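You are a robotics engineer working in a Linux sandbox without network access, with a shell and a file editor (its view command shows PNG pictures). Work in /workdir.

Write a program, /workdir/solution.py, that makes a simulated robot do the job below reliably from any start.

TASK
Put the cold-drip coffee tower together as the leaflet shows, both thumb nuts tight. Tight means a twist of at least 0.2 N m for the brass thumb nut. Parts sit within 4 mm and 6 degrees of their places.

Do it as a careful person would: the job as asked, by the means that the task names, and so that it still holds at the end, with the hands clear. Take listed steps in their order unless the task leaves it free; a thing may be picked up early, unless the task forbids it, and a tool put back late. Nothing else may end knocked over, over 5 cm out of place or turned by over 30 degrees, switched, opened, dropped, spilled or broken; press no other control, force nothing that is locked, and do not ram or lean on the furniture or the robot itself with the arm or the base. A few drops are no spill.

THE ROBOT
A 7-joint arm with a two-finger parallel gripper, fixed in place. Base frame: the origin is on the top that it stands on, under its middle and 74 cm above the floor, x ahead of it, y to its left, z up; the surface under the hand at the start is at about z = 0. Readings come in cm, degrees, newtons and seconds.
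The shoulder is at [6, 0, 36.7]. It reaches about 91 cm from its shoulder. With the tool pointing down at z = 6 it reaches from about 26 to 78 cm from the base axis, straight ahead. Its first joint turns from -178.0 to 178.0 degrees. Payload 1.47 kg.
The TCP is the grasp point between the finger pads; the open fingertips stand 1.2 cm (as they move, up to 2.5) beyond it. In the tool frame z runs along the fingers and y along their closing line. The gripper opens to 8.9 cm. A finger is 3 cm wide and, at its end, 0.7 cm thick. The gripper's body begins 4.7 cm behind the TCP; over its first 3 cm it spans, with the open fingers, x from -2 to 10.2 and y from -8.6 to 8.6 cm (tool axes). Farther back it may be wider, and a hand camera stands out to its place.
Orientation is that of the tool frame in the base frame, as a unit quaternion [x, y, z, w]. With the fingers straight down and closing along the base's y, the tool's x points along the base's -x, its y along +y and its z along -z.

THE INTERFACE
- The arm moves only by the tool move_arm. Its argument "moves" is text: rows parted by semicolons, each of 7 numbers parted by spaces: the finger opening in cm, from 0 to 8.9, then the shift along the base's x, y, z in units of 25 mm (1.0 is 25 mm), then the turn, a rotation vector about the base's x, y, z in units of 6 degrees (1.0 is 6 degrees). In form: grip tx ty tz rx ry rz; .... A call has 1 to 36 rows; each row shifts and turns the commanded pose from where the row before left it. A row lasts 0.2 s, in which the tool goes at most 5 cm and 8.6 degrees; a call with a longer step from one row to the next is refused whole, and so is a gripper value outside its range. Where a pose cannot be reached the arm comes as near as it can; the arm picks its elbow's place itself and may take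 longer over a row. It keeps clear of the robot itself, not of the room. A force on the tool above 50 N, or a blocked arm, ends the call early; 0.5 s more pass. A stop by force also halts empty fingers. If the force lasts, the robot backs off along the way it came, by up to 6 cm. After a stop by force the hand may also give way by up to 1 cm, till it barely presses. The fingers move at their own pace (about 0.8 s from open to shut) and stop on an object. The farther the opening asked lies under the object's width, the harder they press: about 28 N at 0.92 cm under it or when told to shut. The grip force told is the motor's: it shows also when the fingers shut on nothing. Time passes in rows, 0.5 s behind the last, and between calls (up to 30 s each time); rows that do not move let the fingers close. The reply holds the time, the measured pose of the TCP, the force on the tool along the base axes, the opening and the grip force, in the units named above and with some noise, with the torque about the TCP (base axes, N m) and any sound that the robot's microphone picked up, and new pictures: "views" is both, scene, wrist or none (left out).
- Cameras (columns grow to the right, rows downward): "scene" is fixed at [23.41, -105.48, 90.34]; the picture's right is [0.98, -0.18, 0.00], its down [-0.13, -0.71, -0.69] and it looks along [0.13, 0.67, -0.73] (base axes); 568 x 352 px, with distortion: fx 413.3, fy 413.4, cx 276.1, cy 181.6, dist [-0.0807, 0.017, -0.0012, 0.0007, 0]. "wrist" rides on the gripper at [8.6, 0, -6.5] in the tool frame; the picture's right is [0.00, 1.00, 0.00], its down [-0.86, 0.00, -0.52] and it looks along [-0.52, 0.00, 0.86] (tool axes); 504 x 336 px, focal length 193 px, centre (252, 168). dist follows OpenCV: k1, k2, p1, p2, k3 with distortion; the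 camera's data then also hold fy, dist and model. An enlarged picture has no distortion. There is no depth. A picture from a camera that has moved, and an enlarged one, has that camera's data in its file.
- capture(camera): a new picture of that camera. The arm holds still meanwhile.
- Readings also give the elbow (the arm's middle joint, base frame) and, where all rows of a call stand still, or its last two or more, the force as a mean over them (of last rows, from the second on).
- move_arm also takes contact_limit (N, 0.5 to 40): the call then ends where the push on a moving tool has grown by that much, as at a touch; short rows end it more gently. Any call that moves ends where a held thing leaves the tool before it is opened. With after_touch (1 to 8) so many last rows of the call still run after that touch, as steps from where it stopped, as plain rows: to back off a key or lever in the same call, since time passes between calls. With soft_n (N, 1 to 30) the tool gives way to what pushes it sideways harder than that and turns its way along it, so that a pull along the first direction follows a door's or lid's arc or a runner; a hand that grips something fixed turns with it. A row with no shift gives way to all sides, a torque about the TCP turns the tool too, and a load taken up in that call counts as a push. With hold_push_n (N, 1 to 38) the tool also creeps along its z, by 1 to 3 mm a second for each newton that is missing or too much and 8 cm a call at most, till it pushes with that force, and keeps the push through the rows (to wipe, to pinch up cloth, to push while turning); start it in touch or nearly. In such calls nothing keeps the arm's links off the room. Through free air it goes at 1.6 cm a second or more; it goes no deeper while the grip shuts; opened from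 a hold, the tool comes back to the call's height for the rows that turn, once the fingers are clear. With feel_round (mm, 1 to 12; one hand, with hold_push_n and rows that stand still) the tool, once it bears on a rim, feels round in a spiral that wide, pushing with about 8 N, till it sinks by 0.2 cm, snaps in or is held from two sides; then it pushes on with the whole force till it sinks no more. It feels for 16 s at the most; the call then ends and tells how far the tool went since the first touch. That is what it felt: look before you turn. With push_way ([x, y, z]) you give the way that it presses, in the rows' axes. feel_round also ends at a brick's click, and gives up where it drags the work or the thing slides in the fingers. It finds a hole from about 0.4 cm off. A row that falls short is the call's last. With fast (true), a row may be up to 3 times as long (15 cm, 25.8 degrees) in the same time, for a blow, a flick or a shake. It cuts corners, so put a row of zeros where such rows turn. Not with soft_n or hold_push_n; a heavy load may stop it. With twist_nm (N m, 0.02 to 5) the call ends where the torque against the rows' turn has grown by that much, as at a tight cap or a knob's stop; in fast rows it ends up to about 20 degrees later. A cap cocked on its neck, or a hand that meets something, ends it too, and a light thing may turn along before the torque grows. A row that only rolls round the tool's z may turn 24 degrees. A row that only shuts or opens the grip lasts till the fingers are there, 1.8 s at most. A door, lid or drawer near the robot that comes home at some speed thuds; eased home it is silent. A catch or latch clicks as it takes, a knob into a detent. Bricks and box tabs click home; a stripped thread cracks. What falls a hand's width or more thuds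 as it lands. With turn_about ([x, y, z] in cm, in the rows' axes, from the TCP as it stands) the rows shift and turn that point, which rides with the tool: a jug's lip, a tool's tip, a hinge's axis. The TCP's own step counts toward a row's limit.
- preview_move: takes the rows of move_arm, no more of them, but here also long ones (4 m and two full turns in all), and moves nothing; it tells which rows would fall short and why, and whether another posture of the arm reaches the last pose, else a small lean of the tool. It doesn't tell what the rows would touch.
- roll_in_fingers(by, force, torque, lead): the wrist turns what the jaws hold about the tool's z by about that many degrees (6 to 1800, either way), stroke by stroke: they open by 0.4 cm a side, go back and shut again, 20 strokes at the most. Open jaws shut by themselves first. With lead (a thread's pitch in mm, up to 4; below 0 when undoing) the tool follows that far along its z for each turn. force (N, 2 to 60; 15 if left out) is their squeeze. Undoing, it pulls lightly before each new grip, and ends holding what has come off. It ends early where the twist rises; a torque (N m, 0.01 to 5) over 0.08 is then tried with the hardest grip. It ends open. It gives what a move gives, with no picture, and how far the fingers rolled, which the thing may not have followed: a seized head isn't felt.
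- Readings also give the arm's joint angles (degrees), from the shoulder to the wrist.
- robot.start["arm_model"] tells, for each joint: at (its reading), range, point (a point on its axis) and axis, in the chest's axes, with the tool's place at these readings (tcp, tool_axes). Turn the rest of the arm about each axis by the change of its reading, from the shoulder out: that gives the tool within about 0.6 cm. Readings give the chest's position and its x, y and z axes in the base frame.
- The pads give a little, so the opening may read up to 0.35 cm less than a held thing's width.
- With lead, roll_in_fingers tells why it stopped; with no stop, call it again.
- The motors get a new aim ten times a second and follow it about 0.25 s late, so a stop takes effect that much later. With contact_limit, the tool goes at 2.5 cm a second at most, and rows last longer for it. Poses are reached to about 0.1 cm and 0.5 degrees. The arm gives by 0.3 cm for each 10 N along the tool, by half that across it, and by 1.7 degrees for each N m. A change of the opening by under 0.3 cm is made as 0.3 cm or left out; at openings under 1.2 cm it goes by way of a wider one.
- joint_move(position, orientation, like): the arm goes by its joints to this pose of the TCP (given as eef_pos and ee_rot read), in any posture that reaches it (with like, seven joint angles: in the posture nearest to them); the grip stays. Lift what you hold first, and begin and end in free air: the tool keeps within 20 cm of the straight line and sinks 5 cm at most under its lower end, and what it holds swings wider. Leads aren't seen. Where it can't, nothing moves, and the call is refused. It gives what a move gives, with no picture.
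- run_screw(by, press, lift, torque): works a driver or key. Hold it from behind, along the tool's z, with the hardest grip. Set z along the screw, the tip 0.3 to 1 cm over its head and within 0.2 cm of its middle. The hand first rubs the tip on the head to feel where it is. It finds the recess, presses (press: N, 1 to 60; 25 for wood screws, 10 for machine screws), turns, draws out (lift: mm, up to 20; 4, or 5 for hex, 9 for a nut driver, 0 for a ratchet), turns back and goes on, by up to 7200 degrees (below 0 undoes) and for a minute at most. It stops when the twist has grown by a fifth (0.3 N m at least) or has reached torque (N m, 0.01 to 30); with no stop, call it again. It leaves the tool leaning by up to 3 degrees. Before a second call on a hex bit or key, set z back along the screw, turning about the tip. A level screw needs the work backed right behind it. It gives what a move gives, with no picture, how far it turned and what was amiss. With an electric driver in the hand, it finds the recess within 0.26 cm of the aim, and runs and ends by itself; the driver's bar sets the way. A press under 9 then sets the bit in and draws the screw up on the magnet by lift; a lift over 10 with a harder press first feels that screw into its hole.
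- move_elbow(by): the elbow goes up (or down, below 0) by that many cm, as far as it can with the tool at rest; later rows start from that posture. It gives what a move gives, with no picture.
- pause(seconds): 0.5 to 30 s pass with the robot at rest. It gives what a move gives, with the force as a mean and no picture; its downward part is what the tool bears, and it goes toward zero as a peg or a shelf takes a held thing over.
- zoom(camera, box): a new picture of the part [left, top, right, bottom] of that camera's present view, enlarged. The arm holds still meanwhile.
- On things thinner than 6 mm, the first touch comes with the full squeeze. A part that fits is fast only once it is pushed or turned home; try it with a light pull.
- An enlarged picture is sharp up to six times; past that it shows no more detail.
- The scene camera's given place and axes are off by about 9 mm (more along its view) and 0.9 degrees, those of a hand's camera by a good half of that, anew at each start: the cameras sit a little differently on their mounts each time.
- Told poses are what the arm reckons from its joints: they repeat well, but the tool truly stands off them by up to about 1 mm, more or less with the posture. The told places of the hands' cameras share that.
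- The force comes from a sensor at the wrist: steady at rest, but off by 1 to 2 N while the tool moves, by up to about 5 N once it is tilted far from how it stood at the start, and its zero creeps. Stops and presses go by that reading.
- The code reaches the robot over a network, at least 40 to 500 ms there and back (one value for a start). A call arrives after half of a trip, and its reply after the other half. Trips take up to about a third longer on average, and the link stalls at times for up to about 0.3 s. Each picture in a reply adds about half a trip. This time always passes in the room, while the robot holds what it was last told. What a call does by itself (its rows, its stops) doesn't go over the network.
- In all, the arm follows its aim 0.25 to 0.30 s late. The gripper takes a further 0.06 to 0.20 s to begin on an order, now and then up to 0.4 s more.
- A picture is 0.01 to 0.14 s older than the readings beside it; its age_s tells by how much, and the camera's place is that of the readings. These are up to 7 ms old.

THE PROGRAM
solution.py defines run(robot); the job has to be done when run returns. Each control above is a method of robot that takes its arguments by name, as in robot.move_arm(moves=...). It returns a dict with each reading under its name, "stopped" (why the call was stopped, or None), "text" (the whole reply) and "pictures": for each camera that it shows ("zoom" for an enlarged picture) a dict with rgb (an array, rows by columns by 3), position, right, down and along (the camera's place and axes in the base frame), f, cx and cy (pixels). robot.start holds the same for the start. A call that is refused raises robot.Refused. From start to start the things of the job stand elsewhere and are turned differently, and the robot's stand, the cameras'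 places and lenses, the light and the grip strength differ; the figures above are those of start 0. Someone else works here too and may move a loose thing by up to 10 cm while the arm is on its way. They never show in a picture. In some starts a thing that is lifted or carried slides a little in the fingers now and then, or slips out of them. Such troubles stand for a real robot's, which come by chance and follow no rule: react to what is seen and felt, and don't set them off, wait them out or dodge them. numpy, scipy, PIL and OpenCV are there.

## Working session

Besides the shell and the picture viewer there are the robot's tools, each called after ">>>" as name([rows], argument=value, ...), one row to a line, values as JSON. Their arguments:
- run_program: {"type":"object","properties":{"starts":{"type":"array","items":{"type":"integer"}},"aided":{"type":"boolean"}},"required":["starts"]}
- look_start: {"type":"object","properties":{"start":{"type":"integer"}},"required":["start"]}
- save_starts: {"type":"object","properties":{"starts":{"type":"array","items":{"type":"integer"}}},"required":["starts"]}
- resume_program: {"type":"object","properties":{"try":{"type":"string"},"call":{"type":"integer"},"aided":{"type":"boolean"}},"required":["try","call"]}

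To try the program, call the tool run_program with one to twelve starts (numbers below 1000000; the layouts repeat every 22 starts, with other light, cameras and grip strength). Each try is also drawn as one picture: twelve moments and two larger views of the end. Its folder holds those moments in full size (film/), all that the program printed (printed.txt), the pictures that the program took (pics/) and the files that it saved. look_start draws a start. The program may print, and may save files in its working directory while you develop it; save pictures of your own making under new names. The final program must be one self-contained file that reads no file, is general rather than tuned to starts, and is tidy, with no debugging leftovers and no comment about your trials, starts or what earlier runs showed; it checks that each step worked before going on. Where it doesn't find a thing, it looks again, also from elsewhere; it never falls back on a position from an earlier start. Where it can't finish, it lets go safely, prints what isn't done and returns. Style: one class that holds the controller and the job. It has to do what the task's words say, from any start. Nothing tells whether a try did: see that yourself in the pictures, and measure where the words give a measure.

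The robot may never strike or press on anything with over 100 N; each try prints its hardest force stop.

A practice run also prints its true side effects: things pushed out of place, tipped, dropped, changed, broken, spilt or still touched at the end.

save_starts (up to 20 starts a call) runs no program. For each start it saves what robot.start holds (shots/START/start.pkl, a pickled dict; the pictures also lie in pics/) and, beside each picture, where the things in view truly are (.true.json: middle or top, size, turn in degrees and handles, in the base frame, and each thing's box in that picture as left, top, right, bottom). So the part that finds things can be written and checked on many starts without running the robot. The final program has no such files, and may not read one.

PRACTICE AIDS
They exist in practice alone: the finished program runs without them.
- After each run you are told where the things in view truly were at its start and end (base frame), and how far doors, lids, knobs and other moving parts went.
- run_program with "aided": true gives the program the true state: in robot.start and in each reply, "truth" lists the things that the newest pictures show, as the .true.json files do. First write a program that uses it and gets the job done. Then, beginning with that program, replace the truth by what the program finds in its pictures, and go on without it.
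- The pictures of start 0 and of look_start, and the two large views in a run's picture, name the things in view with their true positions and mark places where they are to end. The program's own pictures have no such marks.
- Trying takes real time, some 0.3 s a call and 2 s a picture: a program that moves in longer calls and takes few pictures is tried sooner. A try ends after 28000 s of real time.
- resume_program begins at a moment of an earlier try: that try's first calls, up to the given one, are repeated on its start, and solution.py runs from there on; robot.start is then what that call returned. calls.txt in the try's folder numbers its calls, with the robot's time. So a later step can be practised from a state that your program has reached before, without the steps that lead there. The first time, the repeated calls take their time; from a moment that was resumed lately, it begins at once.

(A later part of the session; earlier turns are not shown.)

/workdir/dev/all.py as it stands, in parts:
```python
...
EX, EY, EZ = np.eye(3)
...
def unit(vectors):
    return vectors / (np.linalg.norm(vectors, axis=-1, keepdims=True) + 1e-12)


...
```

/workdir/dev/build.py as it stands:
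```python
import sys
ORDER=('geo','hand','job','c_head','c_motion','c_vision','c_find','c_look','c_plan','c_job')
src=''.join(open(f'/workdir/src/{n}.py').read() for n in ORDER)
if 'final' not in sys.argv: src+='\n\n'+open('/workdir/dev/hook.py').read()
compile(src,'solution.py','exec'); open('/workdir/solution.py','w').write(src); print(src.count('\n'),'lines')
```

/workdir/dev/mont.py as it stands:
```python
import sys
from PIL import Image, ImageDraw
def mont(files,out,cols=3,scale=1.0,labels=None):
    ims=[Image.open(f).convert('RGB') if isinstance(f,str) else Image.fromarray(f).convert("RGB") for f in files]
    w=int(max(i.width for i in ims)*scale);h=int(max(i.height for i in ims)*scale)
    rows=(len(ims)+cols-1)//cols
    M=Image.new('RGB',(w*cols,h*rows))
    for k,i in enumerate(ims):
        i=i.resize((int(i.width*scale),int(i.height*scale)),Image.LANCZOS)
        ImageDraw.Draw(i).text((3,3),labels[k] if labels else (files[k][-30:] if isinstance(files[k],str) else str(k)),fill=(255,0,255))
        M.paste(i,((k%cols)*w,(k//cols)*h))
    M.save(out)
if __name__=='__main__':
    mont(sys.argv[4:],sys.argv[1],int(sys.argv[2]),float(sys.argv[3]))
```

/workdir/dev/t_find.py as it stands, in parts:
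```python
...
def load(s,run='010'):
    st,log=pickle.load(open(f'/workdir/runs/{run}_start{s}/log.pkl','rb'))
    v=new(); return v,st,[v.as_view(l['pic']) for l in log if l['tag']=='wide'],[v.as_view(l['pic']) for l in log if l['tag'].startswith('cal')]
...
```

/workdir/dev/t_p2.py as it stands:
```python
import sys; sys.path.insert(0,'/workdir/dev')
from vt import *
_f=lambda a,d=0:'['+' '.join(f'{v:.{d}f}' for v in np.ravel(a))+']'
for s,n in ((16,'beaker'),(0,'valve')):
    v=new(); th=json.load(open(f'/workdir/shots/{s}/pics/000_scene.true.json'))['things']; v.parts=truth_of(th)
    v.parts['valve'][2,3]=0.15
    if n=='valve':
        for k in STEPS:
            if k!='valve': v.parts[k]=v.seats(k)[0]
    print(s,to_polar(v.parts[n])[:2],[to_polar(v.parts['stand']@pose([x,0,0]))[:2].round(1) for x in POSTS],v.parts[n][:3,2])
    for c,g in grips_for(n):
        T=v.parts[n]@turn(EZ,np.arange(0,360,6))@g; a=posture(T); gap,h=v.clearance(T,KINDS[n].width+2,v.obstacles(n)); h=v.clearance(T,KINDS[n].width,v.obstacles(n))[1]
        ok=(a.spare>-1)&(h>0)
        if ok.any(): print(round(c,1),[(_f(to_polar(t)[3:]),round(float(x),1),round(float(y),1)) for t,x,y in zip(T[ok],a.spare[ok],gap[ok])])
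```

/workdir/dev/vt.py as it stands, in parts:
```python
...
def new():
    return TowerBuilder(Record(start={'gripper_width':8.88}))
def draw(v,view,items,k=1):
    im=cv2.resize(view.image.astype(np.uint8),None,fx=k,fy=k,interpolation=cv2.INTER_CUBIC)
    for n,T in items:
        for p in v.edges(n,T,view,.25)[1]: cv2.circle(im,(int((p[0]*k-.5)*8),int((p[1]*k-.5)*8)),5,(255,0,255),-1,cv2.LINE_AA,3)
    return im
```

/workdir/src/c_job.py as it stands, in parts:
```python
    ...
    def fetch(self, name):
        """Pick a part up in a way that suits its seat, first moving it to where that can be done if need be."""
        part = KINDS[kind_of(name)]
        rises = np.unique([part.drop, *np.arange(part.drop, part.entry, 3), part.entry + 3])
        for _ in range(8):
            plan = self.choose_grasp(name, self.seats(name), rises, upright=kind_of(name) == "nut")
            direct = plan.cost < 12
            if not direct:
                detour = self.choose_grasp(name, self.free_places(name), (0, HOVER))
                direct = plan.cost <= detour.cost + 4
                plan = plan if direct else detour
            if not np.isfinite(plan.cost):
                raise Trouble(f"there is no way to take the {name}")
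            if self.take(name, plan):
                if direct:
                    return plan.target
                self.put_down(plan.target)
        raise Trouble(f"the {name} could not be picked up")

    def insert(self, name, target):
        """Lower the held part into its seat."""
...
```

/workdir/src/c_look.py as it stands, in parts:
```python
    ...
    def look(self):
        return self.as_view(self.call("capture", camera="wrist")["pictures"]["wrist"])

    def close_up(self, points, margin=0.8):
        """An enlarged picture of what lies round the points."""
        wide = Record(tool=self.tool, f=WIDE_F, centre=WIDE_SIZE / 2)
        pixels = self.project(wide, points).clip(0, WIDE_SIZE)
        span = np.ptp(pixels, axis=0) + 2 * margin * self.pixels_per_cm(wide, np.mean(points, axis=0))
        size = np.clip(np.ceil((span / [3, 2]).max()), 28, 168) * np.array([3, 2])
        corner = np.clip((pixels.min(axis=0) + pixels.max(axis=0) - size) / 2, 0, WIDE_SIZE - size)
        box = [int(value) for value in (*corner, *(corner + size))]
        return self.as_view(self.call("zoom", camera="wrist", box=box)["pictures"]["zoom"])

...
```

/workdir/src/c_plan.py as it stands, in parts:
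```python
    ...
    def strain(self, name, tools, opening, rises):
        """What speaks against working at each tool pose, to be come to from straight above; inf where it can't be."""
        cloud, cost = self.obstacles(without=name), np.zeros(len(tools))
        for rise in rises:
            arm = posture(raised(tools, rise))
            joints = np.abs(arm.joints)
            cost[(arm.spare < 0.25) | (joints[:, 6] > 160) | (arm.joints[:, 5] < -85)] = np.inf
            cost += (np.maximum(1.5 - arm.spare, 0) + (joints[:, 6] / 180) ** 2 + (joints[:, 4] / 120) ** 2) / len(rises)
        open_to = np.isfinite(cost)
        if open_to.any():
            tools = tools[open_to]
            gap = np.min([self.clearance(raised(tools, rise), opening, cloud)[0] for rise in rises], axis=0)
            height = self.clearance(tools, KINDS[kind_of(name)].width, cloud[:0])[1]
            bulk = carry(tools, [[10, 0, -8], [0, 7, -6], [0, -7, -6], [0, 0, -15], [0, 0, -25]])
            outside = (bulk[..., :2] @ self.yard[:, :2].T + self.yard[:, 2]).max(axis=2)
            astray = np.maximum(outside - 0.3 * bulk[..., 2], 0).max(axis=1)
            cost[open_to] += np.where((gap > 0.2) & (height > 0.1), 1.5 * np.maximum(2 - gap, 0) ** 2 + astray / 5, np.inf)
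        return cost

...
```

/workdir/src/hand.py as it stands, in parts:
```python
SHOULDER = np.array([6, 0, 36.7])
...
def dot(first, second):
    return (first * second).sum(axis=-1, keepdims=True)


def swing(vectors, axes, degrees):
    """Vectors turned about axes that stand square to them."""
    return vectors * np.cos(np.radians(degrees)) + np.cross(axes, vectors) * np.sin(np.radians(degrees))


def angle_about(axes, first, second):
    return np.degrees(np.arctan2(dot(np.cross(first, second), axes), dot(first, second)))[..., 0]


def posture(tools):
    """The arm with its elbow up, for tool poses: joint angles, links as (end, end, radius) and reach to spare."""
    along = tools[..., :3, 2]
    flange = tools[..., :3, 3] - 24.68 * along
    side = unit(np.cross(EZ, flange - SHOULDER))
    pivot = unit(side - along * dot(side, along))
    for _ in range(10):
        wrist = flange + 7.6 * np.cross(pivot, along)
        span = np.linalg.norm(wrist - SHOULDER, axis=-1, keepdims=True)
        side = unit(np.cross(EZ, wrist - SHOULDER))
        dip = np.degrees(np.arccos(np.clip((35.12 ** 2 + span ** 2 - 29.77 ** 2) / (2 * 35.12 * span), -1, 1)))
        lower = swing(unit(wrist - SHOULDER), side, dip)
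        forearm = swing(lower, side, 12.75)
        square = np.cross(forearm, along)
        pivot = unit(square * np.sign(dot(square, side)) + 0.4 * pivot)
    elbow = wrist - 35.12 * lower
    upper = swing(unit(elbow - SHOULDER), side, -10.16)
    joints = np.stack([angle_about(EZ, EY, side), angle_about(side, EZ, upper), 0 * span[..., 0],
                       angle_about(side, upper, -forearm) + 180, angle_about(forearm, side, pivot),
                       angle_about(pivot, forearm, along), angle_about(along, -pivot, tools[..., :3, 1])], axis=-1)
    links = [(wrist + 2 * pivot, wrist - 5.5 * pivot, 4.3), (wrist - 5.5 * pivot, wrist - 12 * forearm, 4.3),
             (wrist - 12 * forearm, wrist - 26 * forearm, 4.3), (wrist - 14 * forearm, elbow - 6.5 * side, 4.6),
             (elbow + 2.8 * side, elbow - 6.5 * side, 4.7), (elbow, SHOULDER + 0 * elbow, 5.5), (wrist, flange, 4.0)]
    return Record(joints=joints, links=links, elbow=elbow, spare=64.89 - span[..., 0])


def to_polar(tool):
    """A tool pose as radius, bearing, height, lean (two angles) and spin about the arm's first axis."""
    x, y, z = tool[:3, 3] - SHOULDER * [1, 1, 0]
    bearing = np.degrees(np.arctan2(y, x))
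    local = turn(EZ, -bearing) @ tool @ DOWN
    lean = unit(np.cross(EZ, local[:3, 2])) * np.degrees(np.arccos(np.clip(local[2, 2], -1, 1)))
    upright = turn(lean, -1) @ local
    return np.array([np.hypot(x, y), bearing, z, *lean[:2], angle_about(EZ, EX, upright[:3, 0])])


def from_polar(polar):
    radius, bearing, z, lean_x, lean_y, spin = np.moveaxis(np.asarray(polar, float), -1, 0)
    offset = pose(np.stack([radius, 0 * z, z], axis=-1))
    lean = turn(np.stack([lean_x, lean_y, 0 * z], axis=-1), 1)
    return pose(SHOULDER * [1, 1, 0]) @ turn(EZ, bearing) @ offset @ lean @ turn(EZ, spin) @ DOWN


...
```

```bash
cd /workdir && python3 - <<'E'
h=open('src/hand.py').read()
a=h.index('def posture(tools)'); b=h.index('def to_polar')
h=h[:a]+'''def elbow_for(flange, along, pivot):
    """The arm whose sixth axis is pivot, with the elbow as little swivelled from straight up as that allows."""
    wrist = flange + 7.6 * np.cross(pivot, along)
    span = np.linalg.norm(wrist - SHOULDER, axis=-1, keepdims=True)
    out, level = (wrist - SHOULDER) / span, unit(np.cross(EZ, wrist - SHOULDER))
    dip = np.degrees(np.arccos(np.clip((35.12 ** 2 + span ** 2 - 29.77 ** 2) / (2 * 35.12 * span), -1, 1)))
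    under, beside = dot(np.cross(level, out), pivot), dot(level, pivot)
    sine = dot(out, pivot) / np.tan(np.radians(dip + 12.75)) / np.hypot(under, beside)
    swivel = np.degrees(np.arctan2(under, beside) + np.arcsin(np.clip(sine, -1, 1)))
    side = swing(level, out, -swivel)
    lower = swing(out, side, dip)
    return Record(wrist=wrist, elbow=wrist - 35.12 * lower, forearm=swing(lower, side, 12.75), side=side,
                  spare=64.89 - span[..., 0], swivel=np.abs(swivel) + 300 * np.maximum(np.abs(sine) - 1, 0))


def posture(tools):
    """The likely arm for tool poses: joint angles, links as (end, end, radius), swivel and reach to spare."""
    along = tools[..., :3, 2]
    flange = tools[..., :3, 3] - 24.68 * along
    plain = unit(np.cross(np.cross(along, np.cross(EZ, flange - SHOULDER)), along))
    rolls = np.linspace(-90, 90, 37).reshape(-1, *[1] * along.ndim)
    trial = elbow_for(flange, along, swing(plain, along, rolls))
    cost = trial.swivel ** 2 + (0.6 * rolls) ** 2 + (60 * np.maximum(0.3 - trial.spare[..., None], 0)) ** 2
    weights = np.exp((cost.min(axis=0) - cost) / 60)
    pivot = swing(plain, along, (weights * rolls).sum(axis=0) / weights.sum(axis=0))
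    arm = elbow_for(flange, along, pivot)
    wrist, elbow, forearm, side = arm.wrist, arm.elbow, arm.forearm, arm.side
    upper = swing(unit(elbow - SHOULDER), side, -10.16)
    arm.joints = np.stack([angle_about(EZ, EY, side), angle_about(side, EZ, upper), 0 * arm.spare,
                           angle_about(side, upper, -forearm) + 180, angle_about(forearm, side, pivot),
                           angle_about(pivot, forearm, along), angle_about(along, -pivot, tools[..., :3, 1])], axis=-1)
    arm.links = [(wrist + 2 * pivot, wrist - 5.5 * pivot, 4.3), (wrist - 5.5 * pivot, wrist - 12 * forearm, 4.3),
                 (wrist - 12 * forearm, wrist - 26 * forearm, 4.3), (wrist - 14 * forearm, elbow - 6.5 * side, 4.6),
                 (elbow + 2.8 * side, elbow - 6.5 * side, 4.7), (elbow, SHOULDER + 0 * elbow, 5.5), (wrist, flange, 4.0)]
    return arm


'''+h[b:]
open('src/hand.py','w').write(h)
p=open('src/c_plan.py').read()
p=p.replace("cost += (np.maximum(1.5 - arm.spare, 0) + (joints[:, 6] / 180) ** 2 + (joints[:, 4] / 120) ** 2) / len(rises)","cost += (np.maximum(1.5 - arm.spare, 0) + (joints[:, 6] / 180) ** 2 + (joints[:, 4] / 90) ** 2\n                     + (arm.swivel[:, 0] / 30) ** 2) / len(rises)")
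open('src/c_plan.py','w').write(p)
j=open('src/c_job.py').read()
j=j.replace("direct = plan.cost < 12","direct = plan.cost < 6").replace("detour.cost + 4","detour.cost + 6")
open('src/c_job.py','w').write(j)
E
cat > dev/t_ik.py <<'E'
import sys; sys.path.insert(0,'/workdir/dev')
from vt import *
for q in ([60,20,10,20,-25,50],[84,0,6,-21,-45,-25],[84,0,6,5,-50,5],[42,0,38,0,0,0],[30,0,32,-83,9,-96],[24,0,3,9,-18,26]):
    T=from_polar(q); a=posture(T); piv=unit(a.links[0][0]-a.wrist); print(a.joints.round(),a.swivel.round(),a.spare.round(1),dot(piv,a.forearm).round(3))
E
python3 dev/t_ik.py; python3 dev/t_p2.py | cut -c1-420
```

```text
[  8.  39.   0. 118.   2.   4. -68.] [26.] 20.8 [0.]
[  5.  90.   0.  32. -45.  21.  72.] [11.] 0.2 [0.]
[ -5.  87.   0.  45.  -4.  -1. -12.] [13.] 1.2 [0.]
[  0. -11.   0. 120.  -0.  71.   0.] [0.] 21.8 [0.]
[ 40.  12.   0. 131. -49. 112. 155.] [3.] 26.7 [-0.]
[-19.  37.   0. 176. -18. -49. -31.] [2.] 48.9 [-0.]
16 [84.35377881 25.71448703] [array([57. , 34.5]), array([51.7, 21.2])] [0. 0. 1.]
2.0 [('[-17 -36 -25]', -0.6, 2.1), ('[-13 -38 -19]', -0.2, 1.8), ('[-9 -39 -13]', 0.1, 1.1), ('[-5 -40 -7]', 0.3, 0.3), ('[-1 -40 -1]', 0.4, -0.2), ('[4 -40 5]', 0.4, -0.6), ('[8 -39 11]', 0.2, -1.0), ('[12 -38 17]', -0.1, -1.5), ('[16 -37 23]', -0.5, -1.5)]
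2.5 [('[-30 -40 -37]', -1.0, -1.3), ('[-26 -43 -31]', -0.2, 0.8), ('[-21 -45 -25]', 0.2, 2.3), ('[-16 -47 -19]', 0.5, 0.8), ('[-11 -49 -13]', 1.1, 0.6), ('[-6 -50 -7]', 1.2, -0.1), ('[-1 -50 -1]', 1.3, -1.2), ('[5 -50 5]', 1.3, -2.5), ('[10 -49 11]', 1.2, -3.0), ('[15 -48 17]', 0.7, -1.5), ('[20 -46 23]', 0.3, -1.9), ('[25 -44 29]', -0.1, -3.1), ('[29 -41 35]', -0.8, -1.9)]
3.0 [('[-36 -48 -37]', -0.6, -2.3), ('[-31 -52 -31]', 0.1, 0.1), ('[-25 -54 -25]', 0.3, 1.9), ('[-19 -57 -19]', 0.5, 1.6), ('[-13 -59 -13]', 0.9, -0.2), ('[-7 -60 -7]', 0.7, -0.6), ('[-1 -60 -1]', 1.0, -1.7), ('[6 -60 5]', 0.8, -4.1), ('[12 -59 11]', 0.8, -3.3), ('[18 -57 17]', 1.1, -3.2), ('[24 -55 23]', 0.4, -2.5), ('[29 -52 29]', 0.2, -3.4), ('[35 -49 35]', -0.4, -2.8)]
0 [ 84.914072   -52.70566755] [array([ 44.7, -42.7]), array([ 58.3, -42.1])] [0.17235383 0.97746715 0.12186934]
0.0 [('[-31 -25 -52]', -0.6, -4.3), ('[-29 -28 -55]', 0.6, -4.5)]
0.2 [('[-39 -31 -52]', -0.1, -3.5), ('[-37 -34 -55]', 0.6, -4.3)]
0.2 [('[-20 -23 -54]', -0.1, -4.4)]
0.5 [('[-47 -37 -52]', -0.1, -2.9), ('[-46 -39 -56]', 0.5, -3.4)]
2.5 [('[-20 -23 126]', -0.1, -4.4)]
```

```bash
cd /workdir && python3 dev/build.py
```

```text
1186 lines
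```

>>> run_program(starts=[12,18,2,6], aided=true)

```text
start 12: the program crashed; ended at 12 s after 6 calls; force stops 0; side effects: none; picture: runs/011_start12/film.png
truly, at the start (base frame, cm): coffee tower stand middle [10.4, -28.1, 12.1], turned 6.0 degrees; clear beaker middle [37.0, -28.5, 3.4], turned -97.0 degrees; dark shelf middle [14.5, -58.4, 0.7], turned 71.0 degrees; amber grounds cup middle [18.3, -42.6, 3.7], turned -176.0 degrees; coffee filter middle [27.8, -52.3, 3.0], turned 62.0 degrees; pale shelf middle [26.5, -21.4, 0.7], turned -91.0 degrees; blue water tank middle [31.0, -6.5, 4.6], turned -91.0 degrees; wooden tank lid middle [27.4, 10.2, 1.0], turned -151.0 degrees; brass drip valve middle [35.6, -14.7, 0.7], turned 70.0 degrees; brass thumb nut middle [34.3, -20.9, 0.8], turned -37.0 degrees; brass thumb nut middle [33.8, -40.5, 0.8], turned -78.0 degrees
truly, at the end (base frame, cm): coffee tower stand middle [10.4, -28.1, 12.1], turned 6.0 degrees; clear beaker middle [37.0, -28.5, 3.4], turned -97.0 degrees; dark shelf middle [14.5, -58.4, 0.7], turned 71.0 degrees; amber grounds cup middle [18.3, -42.6, 3.7], turned -176.0 degrees; coffee filter middle [27.8, -52.3, 3.0], turned 62.0 degrees; pale shelf middle [26.5, -21.4, 0.7], turned -91.0 degrees; blue water tank middle [31.0, -6.5, 4.6], turned -91.0 degrees; wooden tank lid middle [27.4, 10.2, 1.0], turned -151.0 degrees; brass drip valve middle [35.6, -14.7, 0.7], turned 70.0 degrees; brass thumb nut middle [34.3, -20.9, 0.8], turned -37.0 degrees; brass thumb nut middle [33.8, -40.5, 0.8], turned -78.0 degrees; wooden valve holder middle [39.5, -2.0, 2.0], turned 95.0 degrees
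Traceback (most recent call last):
  File "solution.py", line 1186, in run
    b.robot.say('END',b.done,'t',b.reading['time'])
                                 ~~~~~~~~~^^^^^^^^
KeyError: 'time'

start 18: the program crashed; ended at 13 s after 6 calls; force stops 0; side effects: none; picture: runs/011_start18/film.png
truly, at the start (base frame, cm): coffee tower stand middle [39.6, -6.3, 12.1], turned 66.0 degrees; clear beaker middle [71.6, -14.2, 3.4], turned 87.0 degrees; dark shelf middle [52.4, -24.5, 0.7], turned -60.0 degrees; amber grounds cup middle [59.6, -13.5, 3.7], turned 131.0 degrees; coffee filter middle [58.8, 1.0, 3.0], turned 67.0 degrees; pale shelf middle [20.5, 16.2, 0.7], turned 115.0 degrees; blue water tank middle [35.1, 9.8, 4.6], turned -132.0 degrees; wooden tank lid middle [25.2, 29.5, 1.0], turned -152.0 degrees; brass drip valve middle [41.1, 19.1, 0.7], turned 154.0 degrees; brass thumb nut middle [62.0, -34.8, 0.8], turned 82.0 degrees; brass thumb nut middle [43.4, 11.1, 0.8], turned -58.0 degrees; wooden valve holder middle [32.9, 23.0, 2.0], turned 140.0 degrees
truly, at the end (base frame, cm): coffee tower stand middle [39.6, -6.3, 12.1], turned 66.0 degrees; clear beaker middle [71.6, -14.2, 3.4], turned 87.0 degrees; dark shelf middle [52.4, -24.5, 0.7], turned -60.0 degrees; amber grounds cup middle [59.6, -13.5, 3.7], turned 131.0 degrees; coffee filter middle [58.8, 1.0, 3.0], turned 67.0 degrees; pale shelf middle [20.5, 16.2, 0.7], turned 115.0 degrees; blue water tank middle [35.1, 9.8, 4.6], turned -132.0 degrees; wooden tank lid middle [25.2, 29.5, 1.0], turned -152.0 degrees; brass drip valve middle [41.1, 19.1, 0.7], turned 154.0 degrees; brass thumb nut middle [62.0, -34.8, 0.8], turned 82.0 degrees; brass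 thumb nut middle [43.4, 11.1, 0.8], turned -58.0 degrees; wooden valve holder middle [32.9, 23.0, 2.0], turned 140.0 degrees; tall bamboo post middle [-1.4, 37.5, 9.4], turned 140.0 degrees
Traceback (most recent call last):
  File "solution.py", line 1186, in run
    b.robot.say('END',b.done,'t',b.reading['time'])
                                 ~~~~~~~~~^^^^^^^^
KeyError: 'time'

start 2: the program crashed; ended at 14 s after 6 calls; force stops 0; side effects: none; picture: runs/011_start2/film.png
truly, at the start (base frame, cm): coffee tower stand middle [24.4, -37.9, 12.1], turned 87.0 degrees; clear beaker middle [36.2, -53.9, 3.4], turned -82.0 degrees; dark shelf middle [24.9, -60.3, 0.7], turned -85.0 degrees; amber grounds cup middle [37.3, -67.0, 3.7], turned 143.0 degrees; coffee filter middle [27.3, -79.0, 3.0], turned 153.0 degrees; pale shelf middle [31.0, -16.1, 0.7], turned 93.0 degrees; blue water tank middle [9.5, -38.0, 4.6], turned -91.0 degrees; wooden tank lid middle [40.8, -4.1, 1.0], turned 76.0 degrees; brass drip valve middle [11.5, -27.5, 0.7], turned 125.0 degrees; brass thumb nut middle [37.9, -33.4, 0.8], turned -13.0 degrees; brass thumb nut middle [35.8, 5.1, 0.8], turned -21.0 degrees; wooden valve holder middle [39.5, -12.0, 2.0], turned 95.0 degrees
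truly, at the end (base frame, cm): coffee tower stand middle [24.4, -37.9, 12.1], turned 87.0 degrees; clear beaker middle [36.2, -53.9, 3.4], turned -82.0 degrees; dark shelf middle [24.9, -60.3, 0.7], turned -85.0 degrees; amber grounds cup middle [37.3, -67.0, 3.7], turned 143.0 degrees; coffee filter middle [27.3, -79.0, 3.0], turned 153.0 degrees; pale shelf middle [31.0, -16.1, 0.7], turned 93.0 degrees; blue water tank middle [9.5, -38.0, 4.6], turned -91.0 degrees; wooden tank lid middle [40.8, -4.1, 1.0], turned 76.0 degrees; brass drip valve middle [11.5, -27.5, 0.7], turned 125.0 degrees; brass thumb nut middle [37.9, -33.4, 0.8], turned -13.0 degrees; brass thumb nut middle [35.8, 5.1, 0.8], turned -21.0 degrees; wooden valve holder middle [39.5, -12.0, 2.0], turned 95.0 degrees; tall bamboo post middle [25.5, 22.5, 9.4], turned 95.0 degrees
Traceback (most recent call last):
  File "solution.py", line 1186, in run
    b.robot.say('END',b.done,'t',b.reading['time'])
                                 ~~~~~~~~~^^^^^^^^
KeyError: 'time'

start 6: the program crashed; ended at 15 s after 6 calls; force stops 0; side effects: none; picture: runs/011_start6/film.png
truly, at the start (base frame, cm): coffee tower stand middle [39.2, -6.0, 12.1], turned 135.0 degrees; clear beaker middle [55.1, -13.4, 3.4], turned -49.0 degrees; dark shelf middle [55.0, -33.2, 0.7], turned -54.0 degrees; amber grounds cup middle [66.0, -22.1, 3.7], turned -108.0 degrees; coffee filter middle [63.7, -6.8, 3.0], turned 19.0 degrees; pale shelf middle [25.9, 12.7, 0.7], turned 105.0 degrees; blue water tank middle [27.6, 32.2, 4.6], turned -47.0 degrees; wooden tank lid middle [16.0, 25.6, 1.0], turned -17.0 degrees; brass drip valve middle [25.6, -15.3, 0.7], turned 10.0 degrees; brass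 thumb nut middle [53.4, -0.3, 0.8], turned 18.0 degrees; brass thumb nut middle [36.9, 16.7, 0.8], turned -26.0 degrees; wooden valve holder middle [32.9, 23.0, 2.0], turned 140.0 degrees; tall bamboo post middle [-1.4, 37.5, 9.4], turned 140.0 degrees; red strainer middle [7.4, 44.2, 2.5], turned 135.0 degrees
truly, at the end (base frame, cm): coffee tower stand middle [39.2, -6.0, 12.1], turned 135.0 degrees; clear beaker middle [55.1, -13.4, 3.4], turned -49.0 degrees; dark shelf middle [55.0, -33.2, 0.7], turned -54.0 degrees; amber grounds cup middle [66.0, -22.1, 3.7], turned -108.0 degrees; coffee filter middle [63.7, -6.8, 3.0], turned 19.0 degrees; pale shelf middle [25.9, 12.7, 0.7], turned 105.0 degrees; blue water tank middle [27.6, 32.2, 4.6], turned -47.0 degrees; wooden tank lid middle [16.0, 25.6, 1.0], turned -17.0 degrees; brass drip valve middle [25.6, -15.3, 0.7], turned 10.0 degrees; brass thumb nut middle [53.4, -0.3, 0.8], turned 18.0 degrees; brass thumb nut middle [36.9, 16.7, 0.8], turned -26.0 degrees; leaflet middle [41.6, -51.6, 13.3], turned 145.0 degrees
Traceback (most recent call last):
  File "solution.py", line 1186, in run
    b.robot.say('END',b.done,'t',b.reading['time'])
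                                 ~~~~~~~~~^^^^^^^^
KeyError: 'time'
```

```bash
cd /workdir && sed -i 's/self.call("capture", camera="wrist")/self.robot.capture(camera="wrist")/; s/self.call("zoom", camera="wrist", box=box)/self.robot.zoom(camera="wrist", box=box)/' src/c_look.py && touch dev/verbose && python3 dev/build.py
```

```text
1186 lines
```

>>> run_program(starts=[12], aided=true)

```text
start 12: the program ran to its end; ended at 444 s after 369 calls; force stops 0; side effects: drip filter is still touched; picture: runs/012_start12/film.png
truly, at the start (base frame, cm): coffee tower stand middle [10.4, -28.1, 12.1], turned 6.0 degrees; clear beaker middle [37.0, -28.5, 3.4], turned -97.0 degrees; dark shelf middle [14.5, -58.4, 0.7], turned 71.0 degrees; amber grounds cup middle [18.3, -42.6, 3.7], turned -176.0 degrees; coffee filter middle [27.8, -52.3, 3.0], turned 62.0 degrees; pale shelf middle [26.5, -21.4, 0.7], turned -91.0 degrees; blue water tank middle [31.0, -6.5, 4.6], turned -91.0 degrees; wooden tank lid middle [27.4, 10.2, 1.0], turned -151.0 degrees; brass drip valve middle [35.6, -14.7, 0.7], turned 70.0 degrees; brass thumb nut middle [34.3, -20.9, 0.8], turned -37.0 degrees; brass thumb nut middle [33.8, -40.5, 0.8], turned -78.0 degrees
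truly, at the end (base frame, cm): coffee tower stand middle [10.4, -28.1, 12.1], turned 6.0 degrees; clear beaker middle [10.6, -28.2, 5.8], turned -55.0 degrees; dark shelf middle [10.4, -28.1, 12.1], turned -174.0 degrees; amber grounds cup middle [10.4, -28.0, 13.9], turned -127.0 degrees; coffee filter middle [12.0, -31.7, 24.3], turned 88.0 degrees; pale shelf middle [26.5, -21.4, 0.7], turned -91.0 degrees; blue water tank middle [31.0, -6.5, 4.6], turned -91.0 degrees; wooden tank lid middle [27.4, 10.2, 1.0], turned -151.0 degrees; brass drip valve middle [35.6, -14.7, 0.7], turned 70.0 degrees; brass thumb nut middle [34.3, -20.9, 0.8], turned -37.0 degrees; brass thumb nut middle [33.8, -40.5, 0.8], turned -78.0 degrees; leaflet middle [-4.6, -69.1, 13.3], turned 90.0 degrees
```

```bash
cd /workdir; cat runs/012_start12/log.txt | cut -c1-200 | head -150
```

```text
[65 89s] survey lens [-0.22 -0.13 -0.93 -0.08 0.23 -0.09] missing set() clutter 472
[65 89s] ===== beaker t 69.2
[65 89s] choose_grasp beaker cost 1.0 1s pick [42 -43 6 -0 0 -29] put [28 -81 8 -0 -0 52] grip [0.0 0.0 5.9]
[70 108s] inspect beaker True q0.63 [-0.05 -0.02 0.00 0.00 0.00 0.00]
[83 117s] settle [0.07 0.02 -0.00 0.09 -0.07 -0.02] j3 30
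[85 119s] measure_held q0.75 [-0.56 -0.06 0.26 0.00 -2.18 -0.00] w5.81
[98 145s] settle [-0.03 0.04 0.07 -0.25 0.16 0.05] j3 10
[99 146s] measure_held q0.81 [0.34 -0.01 -0.14 -0.00 1.39 0.00] w5.81
[100 146s] measure_base stand q0.91 [0.02 0.07 0.00 0.00 0.00 -0.10]
[110 158s] settle [0.03 -0.00 0.01 0.08 0.11 0.16] j3 10
[111 159s] measure_held q0.81 [-0.02 -0.00 0.01 0.00 -0.12 -0.00] w5.81
[112 159s] measure_base stand q0.91 [0.02 -0.06 0.00 0.00 0.00 0.14]
[122 172s] settle [-0.05 0.00 0.04 0.14 0.21 0.02] j3 9
[123 175s]   stopped: move_arm stopped in row 5: the force on the tool changed by as much as was asked; the commanded pose now lies on the row's line, as far along as the tool got [-0.2, -0.2, -0.5]
[125 178s] let_go beaker at [0.07 -0.01 -0.02 -0.19 -0.17 0.02]
[127 179s] check beaker  q0.80 [0.12 -0.12 -0.00 0.00 0.00 0.00]
[127 179s] ===== dark shelf t 163.4
[127 182s] choose_grasp dark shelf cost 3.7 3s pick [63 -83 3 -9 -18 -25] put [29 -72 14 20 -4 79] grip [4.3 0.0 2.8]
[132 191s] inspect dark shelf True q0.86 [0.01 -0.03 0.00 0.00 0.00 -0.05]
[137 196s] settle [0.01 0.02 -0.03 0.01 -0.08 -0.16] j3 0
[139 198s] measure_held q0.76 [-0.11 -0.02 -0.01 -0.00 -0.17 -0.00] w5.59
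[144 212s] settle [-0.00 -0.00 0.03 -0.11 0.27 -0.02] j3 7
[145 213s] measure_held q0.73 [-0.02 -0.02 0.01 -0.00 0.17 0.00] w5.59
[146 214s] measure_base stand q0.00 [0.00 0.00 0.00 0.00 0.00 0.00]
[148 215s] settle [-0.03 0.01 0.04 -0.09 0.10 -0.02] j3 7
[149 216s] measure_held q0.72 [0.00 0.00 -0.00 -0.00 -0.03 0.00] w5.59
[150 216s] measure_base stand q0.00 [0.00 0.00 0.00 0.00 0.00 0.00]
[160 227s] settle [0.08 -0.01 -0.03 0.03 0.02 -0.00] j3 7
[161 231s]   stopped: move_arm stopped in row 15: the force on the tool changed by as much as was asked; the commanded pose now lies on the row's line, as far along as the tool got [-0.3, 0.1, 0.4]
[164 233s] settle [0.03 0.00 -0.04 0.03 0.02 -0.00] j3 6
[165 234s] measure_held q0.73 [-0.00 0.00 0.00 -0.00 0.03 0.00] w5.59
[166 234s] measure_base stand q0.00 [0.00 0.00 0.00 0.00 0.00 0.00]
[168 236s] settle [0.03 0.00 -0.04 0.03 -0.01 -0.00] j3 6
[169 237s] measure_held q0.72 [0.00 -0.00 0.00 -0.00 -0.01 0.00] w5.59
[170 237s] measure_base stand q0.00 [0.00 0.00 0.00 0.00 0.00 0.00]
[180 244s] settle [0.02 0.09 0.06 0.03 -0.00 -0.00] j3 6
[184 256s] let_go dark shelf at [0.00 0.02 0.78 -0.22 0.10 0.07]
[186 257s] check dark shelf  q0.81 [0.02 0.03 -0.07 0.00 0.00 0.13]
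[186 257s] ===== cup t 242.2
[186 257s] choose_grasp cup cost 0.1 0s pick [44 -74 7 -0 -0 2] put [28 -81 17 -0 -0 51] grip [0.0 0.0 6.7]
[191 263s] inspect cup True q0.66 [0.04 -0.07 0.00 0.00 0.00 0.00]
[204 270s] settle [-0.02 0.03 0.04 -0.07 -0.09 -0.18] j3 22
[206 272s] measure_held q0.86 [-0.38 -0.00 0.15 -0.00 -1.21 -0.00] w4.92
[217 287s] settle [-0.02 -0.01 0.03 -0.24 -0.15 0.07] j3 19
[218 288s] measure_held q0.81 [-0.01 0.00 0.00 0.00 0.00 0.00] w4.92
[219 288s] measure_base dark shelf q0.82 [0.04 0.01 0.00 0.00 0.00 -0.17]
[229 297s] settle [0.03 -0.03 -0.03 -0.23 -0.16 -0.22] j3 19
[230 298s] measure_held q0.81 [0.00 -0.00 -0.00 -0.00 0.01 -0.00] w4.92
[231 298s] measure_base dark shelf q0.83 [0.01 0.02 0.00 0.00 0.00 0.01]
[241 306s] settle [0.05 -0.04 0.00 -0.01 0.25 -0.24] j3 21
[244 313s] let_go cup at [-0.04 -0.02 -0.07 -0.10 -0.08 0.35]
[246 315s] check cup  q0.94 [0.06 -0.09 -0.17 0.00 0.00 0.00]
[246 315s] ===== filter t 310.6
[246 317s] choose_grasp filter cost 4.7 2s pick [57 -67 7 -0 0 -29] put [28 -81 20 -0 -0 15] grip [0.0 0.0 7.2]
[251 321s] inspect filter True q0.88 [0.02 0.04 0.00 0.00 0.00 0.00]
[264 328s] settle [-0.06 0.00 -0.03 -0.16 0.01 -0.00] j3 24
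[266 329s] measure_held q0.68 [-0.48 0.05 1.36 -0.00 9.29 -0.00] w1.37
[279 341s] settle [0.00 0.01 -0.02 0.06 0.12 0.01] j3 28
[280 342s] measure_held q0.64 [-0.06 -0.01 0.48 -0.00 6.26 0.00] w1.37
[281 342s] measure_base cup q0.71 [0.08 -0.03 0.00 0.00 0.00 0.00]
[283 344s] settle [0.01 -0.02 -0.06 -0.07 -0.16 -0.13] j3 31
[284 345s] measure_held q0.62 [-0.05 -0.00 0.20 -0.00 1.83 -0.00] w1.37
[285 345s] measure_base cup q0.77 [-0.03 0.01 0.00 0.00 0.00 0.00]
[287 347s] settle [0.00 0.02 0.07 0.09 -0.01 -0.11] j3 32
[288 349s]   stopped: move_arm stopped in row 10: the force on the tool changed by as much as was asked; the commanded pose now lies on the row's line, as far along as the tool got [0.0, -0.3, -0.4]
[297 358s] settle [-0.02 0.01 -0.04 0.09 -0.01 -0.11] j3 30
[298 359s] measure_held q0.45 [-0.90 0.11 1.53 -0.00 2.77 -0.00] w1.37
[299 359s] measure_base cup q0.71 [-0.22 -0.10 0.00 0.00 0.00 0.00]
[303 364s] settle [-0.03 0.01 -0.01 -0.14 -0.14 -0.21] j3 31
[304 364s] measure_held q0.48 [-0.15 -0.00 0.22 0.00 2.52 0.00] w1.37
[305 365s] measure_base cup q0.77 [0.02 0.04 0.00 0.00 0.00 0.00]
[307 367s] settle [-0.01 -0.03 -0.00 -0.01 0.14 0.03] j3 32
[308 372s]   stopped: move_arm stopped in row 15: the force on the tool changed by as much as was asked; the commanded pose now lies on the row's line, as far along as the tool got [0.1, -0.1, -0.3]
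[319 382s] settle [-0.03 0.05 -0.00 -0.17 -0.31 0.02] j3 30
[320 382s] measure_held q0.55 [-0.34 -0.13 0.38 0.00 -3.31 -0.00] w1.37
[321 383s] measure_base cup q0.70 [-0.04 0.04 0.00 0.00 0.00 0.00]
[331 389s] settle [0.01 -0.05 0.00 0.25 -0.19 0.08] j3 29
[332 390s] measure_held q0.57 [0.13 0.11 -0.51 0.00 -3.91 -0.00] w1.37
[333 390s] measure_base cup q0.73 [0.00 0.05 0.00 0.00 0.00 0.00]
[343 397s] settle [0.05 -0.04 -0.07 0.33 0.07 0.23] j3 28
[344 400s]   stopped: move_arm stopped in row 16: the force on the tool changed by as much as was asked; the commanded pose now lies on the row's line, as far along as the tool got [0.0, -0.1, -0.3]
[355 410s] settle [-0.02 -0.04 -0.05 0.40 0.08 -0.35] j3 26
[356 410s] measure_held q0.49 [-0.46 0.04 0.53 -0.00 3.28 0.00] w1.37
[357 411s] measure_base cup q0.72 [-0.03 0.03 0.00 0.00 0.00 0.00]
[359 412s] settle [0.01 -0.02 -0.00 -0.24 -0.08 0.09] j3 27
[360 413s] measure_held q0.50 [0.16 -0.05 -0.36 0.00 0.08 0.00] w1.37
[361 414s] measure_base cup q0.74 [-0.01 0.00 0.00 0.00 0.00 0.00]
[367 417s] settle [0.01 -0.02 0.03 -0.21 -0.17 0.08] j3 26
[368 420s]   stopped: move_arm stopped in row 17: the force on the tool changed by as much as was asked; the commanded pose now lies on the row's line, as far along as the tool got [0.1, 0.1, -0.3]
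[369 421s] TROUBLE the filter does not go into its seat
[369 421s] Traceback (most recent call last):
  File "solution.py", line 1184, in run
    try: b.build()
         ~~~~~~~^^
  File "solution.py", line 1111, in build
    self.fit(name)
    ~~~~~~~~^^^^^^
  File "solution.py", line 1175, in _fit2
    _ck(s,name); s.robot.say('=====',name,'t',s.reading['time']); return _fit(s,name)
                                                                         ~~~~^^^^^^^^
  File "solution.py", line 1101, in fit
    self.insert(name, target)
    ~~~~~~~~~~~^^^^^^^^^^^^^^
  File "solution.py", line 1077, in insert
    raise Trouble(f"the {name} does not go into its seat")
<run_path>.Trouble: the filter does not go into its seat

[369 421s] END ['beaker', 'dark shelf', 'cup'] t 444.0
```

```bash
cd /workdir && cat > dev/fv.py <<'E'
import sys; sys.path.insert(0,'/workdir/dev')
from vt import *
def loadfit(f):
    d=Record(**pickle.load(open(f,'rb'))); v=new(); v.__dict__.update(d.state)
    for w in d.views: w.image=cv2.imdecode(w.image,1).astype(np.float32)
    return v,d
if __name__=='__main__':
    run=sys.argv[1]; ims=[]; lab=[]
    for n in sys.argv[4:]:
        for f in sorted(glob.glob(f'/workdir/runs/{run}/fit/{int(n):04d}_*')):
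            v,d=loadfit(f); ims.append(draw(v,d.views[-1],[(d.name,d.place)],1.5)); lab.append(f'{n} {d.name} {d.share:.2f}')
    mont(ims,'/workdir/v/a.png',int(sys.argv[2]),float(sys.argv[3])/1.5,lab)
E
rm v/a.png; python3 dev/fv.py 012_start12 3 1.1 70 85 99 145 146 218 219 266 280; sed -n '73,84p;99,124p' runs/012_start12/raw.txt | sed -e "s/'//g" -e 's/gripper_width.*joint/j/; s/moment: [^]]*\], //; s/stopped.*//' | cut -c1-230
```

```text
73 move_arm {moves: 14 rows  7.8000 -0.0008 0.0002 -0.1885 -0.0011 0.0008 0.0003, contact_limit: 6} {time: 104.8, eef_pos: [37.07, -28.56, 5.9], contact_force: [-0.2, -0.3, -0.3], j angles: [-77.9, 30.0, 30.2, 135.5, -39.9, 22.9, 
74 move_arm {moves: 1 rows 7.8000 -0.0186 -0.0053 0.0094 -0.0154 0.0112 0.0035} {time: 105.7, eef_pos: [36.96, -28.64, 5.91], contact_force: [-0.2, -0.3, -0.1], j angles: [-78.1, 30.0, 30.2, 135.5, -39.9, 22.9, 58.4]} 
75 pause {seconds: 0.5} {time: 106.8, eef_pos: [36.97, -28.63, 5.9], contact_force: [-0.2, -0.3, -0.3], j angles: [-78.0, 30.0, 30.2, 135.5, -39.9, 22.9, 58.4]} 
76 move_arm {moves: 1 rows 7.8000 0.0214 0.0227 0.0094 -0.0154 0.0112 0.0035} {time: 107.7, eef_pos: [37.07, -28.53, 5.92], contact_force: [-0.3, -0.2, -0.2], j angles: [-77.2, 29.8, 29.7, 135.5, -40.4, 23.0, 59.2]} 
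77 pause {seconds: 0.5} {time: 108.8, eef_pos: [37.08, -28.52, 5.91], contact_force: [-0.3, -0.3, -0.2], j angles: [-77.2, 29.8, 29.7, 135.5, -40.4, 23.0, 59.2]} 
78 move_arm {moves: 1 rows 7.8000 -0.0226 -0.0213 0.0054 0.0463 -0.0337 0.0035} {time: 109.7, eef_pos: [36.94, -28.51, 5.92], contact_force: [-0.1, -0.1, -0.3], j angles: [-78.0, 29.9, 30.2, 135.7, -39.9, 22.8, 58.4]} 
79 pause {seconds: 0.5} {time: 110.9, eef_pos: [36.95, -28.55, 5.93], contact_force: [-0.2, -0.3, -0.3], j angles: [-78.0, 29.9, 30.2, 135.7, -39.9, 22.8, 58.4]} 
80 move_arm {moves: 1 rows 7.8000 0.0294 -0.0093 -0.0026 -0.0154 0.0112 0.0035} {time: 111.8, eef_pos: [37.01, -28.64, 5.91], contact_force: [-0.2, -0.1, -0.3], j angles: [-78.0, 30.0, 30.2, 135.5, -39.8, 22.9, 58.3]} 
81 pause {seconds: 0.5} {time: 112.9, eef_pos: [37.0, -28.63, 5.91], contact_force: [-0.3, -0.3, -0.1], j angles: [-78.0, 30.0, 30.2, 135.5, -39.8, 22.9, 58.3]} 
82 move_arm {moves: 1 rows 7.8000 0.0094 0.0227 0.0054 -0.0154 0.0112 0.0035} {time: 113.8, eef_pos: [37.09, -28.55, 5.92], contact_force: [-0.2, -0.2, -0.3], j angles: [-77.8, 30.0, 30.2, 135.5, -39.8, 22.9, 58.5]} 
83 pause {seconds: 0.5} {time: 115.0, eef_pos: [37.09, -28.55, 5.92], contact_force: [-0.1, -0.3, -0.1], j angles: [-77.8, 30.0, 30.2, 135.5, -39.8, 22.9, 58.5]} 
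84 move_arm {moves: 1 rows 4.6000 0.0000 0.0000 0.0000 0.0000 0.0000 0.0000} {time: 116.2, eef_pos: [37.1, -28.57, 5.92], contact_force: [-0.2, -0.5, 0.0], j angles: [-77.1, 29.8, 29.7, 135.4, -40.3, 23.0, 59.2]} 
99 zoom {camera: wrist, box: [137, 132, 371, 288]} {} 
100 zoom {camera: wrist, box: [141, 85, 369, 237]} {} 
101 move_arm {moves: 1 rows 4.6000 -0.0504 0.0405 -0.0883 0.1555 0.1747 -0.0272} {time: 137.3, eef_pos: [10.63, -28.06, 9.52], contact_force: [-0.1, -0.3, -0.8], j angles: [-90.1, 0.8, 9.5, 167.0, 1.4, 11.3, -52.0]} 
102 pause {seconds: 0.5} {time: 138.4, eef_pos: [10.63, -28.05, 9.49], contact_force: [-0.1, -0.3, -1.0], j angles: [-90.1, 0.9, 9.5, 167.0, 1.3, 11.2, -52.0]} 
103 move_arm {moves: 1 rows 4.6000 -0.0144 0.0005 0.0237 -0.0144 -0.0170 0.0519} {time: 139.3, eef_pos: [10.64, -28.05, 9.57], contact_force: [0.0, -0.3, -1.0], j angles: [-90.1, 0.6, 9.5, 167.0, 1.5, 11.4, -52.7]} 
104 pause {seconds: 0.5} {time: 140.5, eef_pos: [10.63, -28.06, 9.57], contact_force: [0.0, -0.3, -1.1], j angles: [-90.1, 0.7, 9.5, 167.0, 1.5, 11.4, -52.7]} 
105 move_arm {moves: 1 rows 4.6000 -0.0144 0.0045 -0.0083 -0.0138 -0.0176 -0.0269} {time: 141.4, eef_pos: [10.49, -28.08, 9.56], contact_force: [0.1, -0.1, -0.9], j angles: [-90.3, 0.7, 9.4, 167.0, 1.5, 11.4, -53.0]} 
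106 pause {seconds: 0.5} {time: 142.5, eef_pos: [10.49, -28.08, 9.56], contact_force: [0.2, -0.4, -0.8], j angles: [-90.2, 0.7, 9.4, 167.0, 1.5, 11.4, -52.9]} 
107 move_arm {moves: 1 rows 4.6000 0.0416 0.0125 -0.0043 -0.0138 -0.0176 -0.0269} {time: 143.4, eef_pos: [10.62, -28.08, 9.52], contact_force: [-0.1, -0.1, -1.0], j angles: [-90.0, 0.7, 9.6, 167.3, 3.3, 10.7, -53.7]} 
108 pause {seconds: 0.5} {time: 144.6, eef_pos: [10.61, -28.07, 9.52], contact_force: [0.0, -0.3, -0.9], j angles: [-90.1, 0.7, 9.6, 167.3, 3.2, 10.7, -53.7]} 
109 move_arm {moves: 1 rows 4.6000 -0.0064 0.0085 0.0117 0.0421 0.0471 0.0518} {time: 145.4, eef_pos: [10.62, -28.07, 9.58], contact_force: [0.2, -0.3, -0.9], j angles: [-90.0, 0.6, 9.5, 167.0, 1.6, 11.5, -52.7]} 
110 pause {seconds: 0.5} {time: 146.6, eef_pos: [10.62, -28.05, 9.56], contact_force: [0.0, -0.4, -0.7], j angles: [-90.0, 0.6, 9.5, 167.1, 1.5, 11.4, -52.7]} 
111 zoom {camera: wrist, box: [135, 130, 372, 288]} {} 
112 zoom {camera: wrist, box: [140, 81, 371, 235]} {} 
113 move_arm {moves: 1 rows 4.6000 0.0021 -0.0248 -0.0003 -0.0240 -0.0357 -0.0036} {time: 148.1, eef_pos: [10.62, -28.05, 9.56], contact_force: [0.1, -0.2, -0.9], j angles: [-90.0, 0.6, 9.5, 167.1, 1.5, 11.4, -52.7]} 
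114 pause {seconds: 0.5} {time: 149.2, eef_pos: [10.62, -28.05, 9.56], contact_force: [0.1, -0.3, -0.9], j angles: [-90.0, 0.6, 9.5, 167.1, 1.5, 11.4, -52.7]} 
115 move_arm {moves: 1 rows 4.6000 0.0021 -0.0248 -0.0003 -0.0240 -0.0357 -0.0036} {time: 150.1, eef_pos: [10.65, -28.17, 9.55], contact_force: [-0.1, -0.5, -1.0], j angles: [-90.0, 0.8, 9.5, 167.1, 3.2, 10.8, -54.2]} 
116 pause {seconds: 0.5} {time: 151.2, eef_pos: [10.65, -28.16, 9.55], contact_force: [0.0, -0.3, -0.9], j angles: [-90.0, 0.8, 9.5, 167.1, 3.2, 10.8, -54.2]} 
117 move_arm {moves: 1 rows 4.6000 -0.0099 0.0192 0.0037 0.0324 0.0285 -0.0037} {time: 152.2, eef_pos: [10.57, -28.1, 9.62], contact_force: [0.0, -0.2, -1.0], j angles: [-90.0, 0.5, 9.5, 167.3, 3.5, 11.0, -54.5]} 
118 pause {seconds: 0.5} {time: 153.4, eef_pos: [10.57, -28.1, 9.63], contact_force: [-0.1, -0.2, -1.0], j angles: [-90.0, 0.5, 9.5, 167.3, 3.4, 11.0, -54.5]} 
119 move_arm {moves: 1 rows 4.6000 0.0221 -0.0048 -0.0283 0.0324 0.0285 -0.0037} {time: 154.3, eef_pos: [10.7, -28.09, 9.5], contact_force: [-0.1, -0.4, -0.9], j angles: [-89.9, 0.9, 9.4, 166.9, 1.3, 11.3, -52.4]} 
120 pause {seconds: 0.5} {time: 155.4, eef_pos: [10.7, -28.1, 9.5], contact_force: [-0.1, -0.4, -1.0], j angles: [-89.9, 0.9, 9.4, 166.9, 1.3, 11.3, -52.4]} 
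121 move_arm {moves: 1 rows 4.6000 -0.0299 -0.0048 0.0237 -0.0240 -0.0357 -0.0036} {time: 156.3, eef_pos: [10.57, -28.11, 9.6], contact_force: [-0.1, -0.4, -1.0], j angles: [-90.1, 0.7, 9.3, 167.0, 1.5, 11.5, -52.8]} 
122 pause {seconds: 0.5} {time: 157.5, eef_pos: [10.58, -28.11, 9.6], contact_force: [-0.1, -0.5, -1.1], j angles: [-90.1, 0.7, 9.3, 167.0, 1.5, 11.5, -52.8]} 
123 move_arm {moves: 5 rows  4.6000 0.0036 -0.0002 -0.1073 -0.0048 -0.0071 -0.0007, contact_limit: 5} {time: 159.5, eef_pos: [10.68, -28.1, 8.34], contact_force: [-0.2, -0.2, -0.5], j angles: [-89.7, 4.4, 8.6, 166.9, 0.7, 7.5, -52
124 move_arm {moves: 1 rows 7.0000 0.0000 0.0000 0.0000 0.0000 0.0000 0.0000} {time: 160.8, eef_pos: [10.67, -28.1, 8.34], contact_force: [-0.1, -0.2, -0.1], j angles: [-89.7, 4.4, 8.6, 166.9, 0.8, 7.5, -52.5]} 
```

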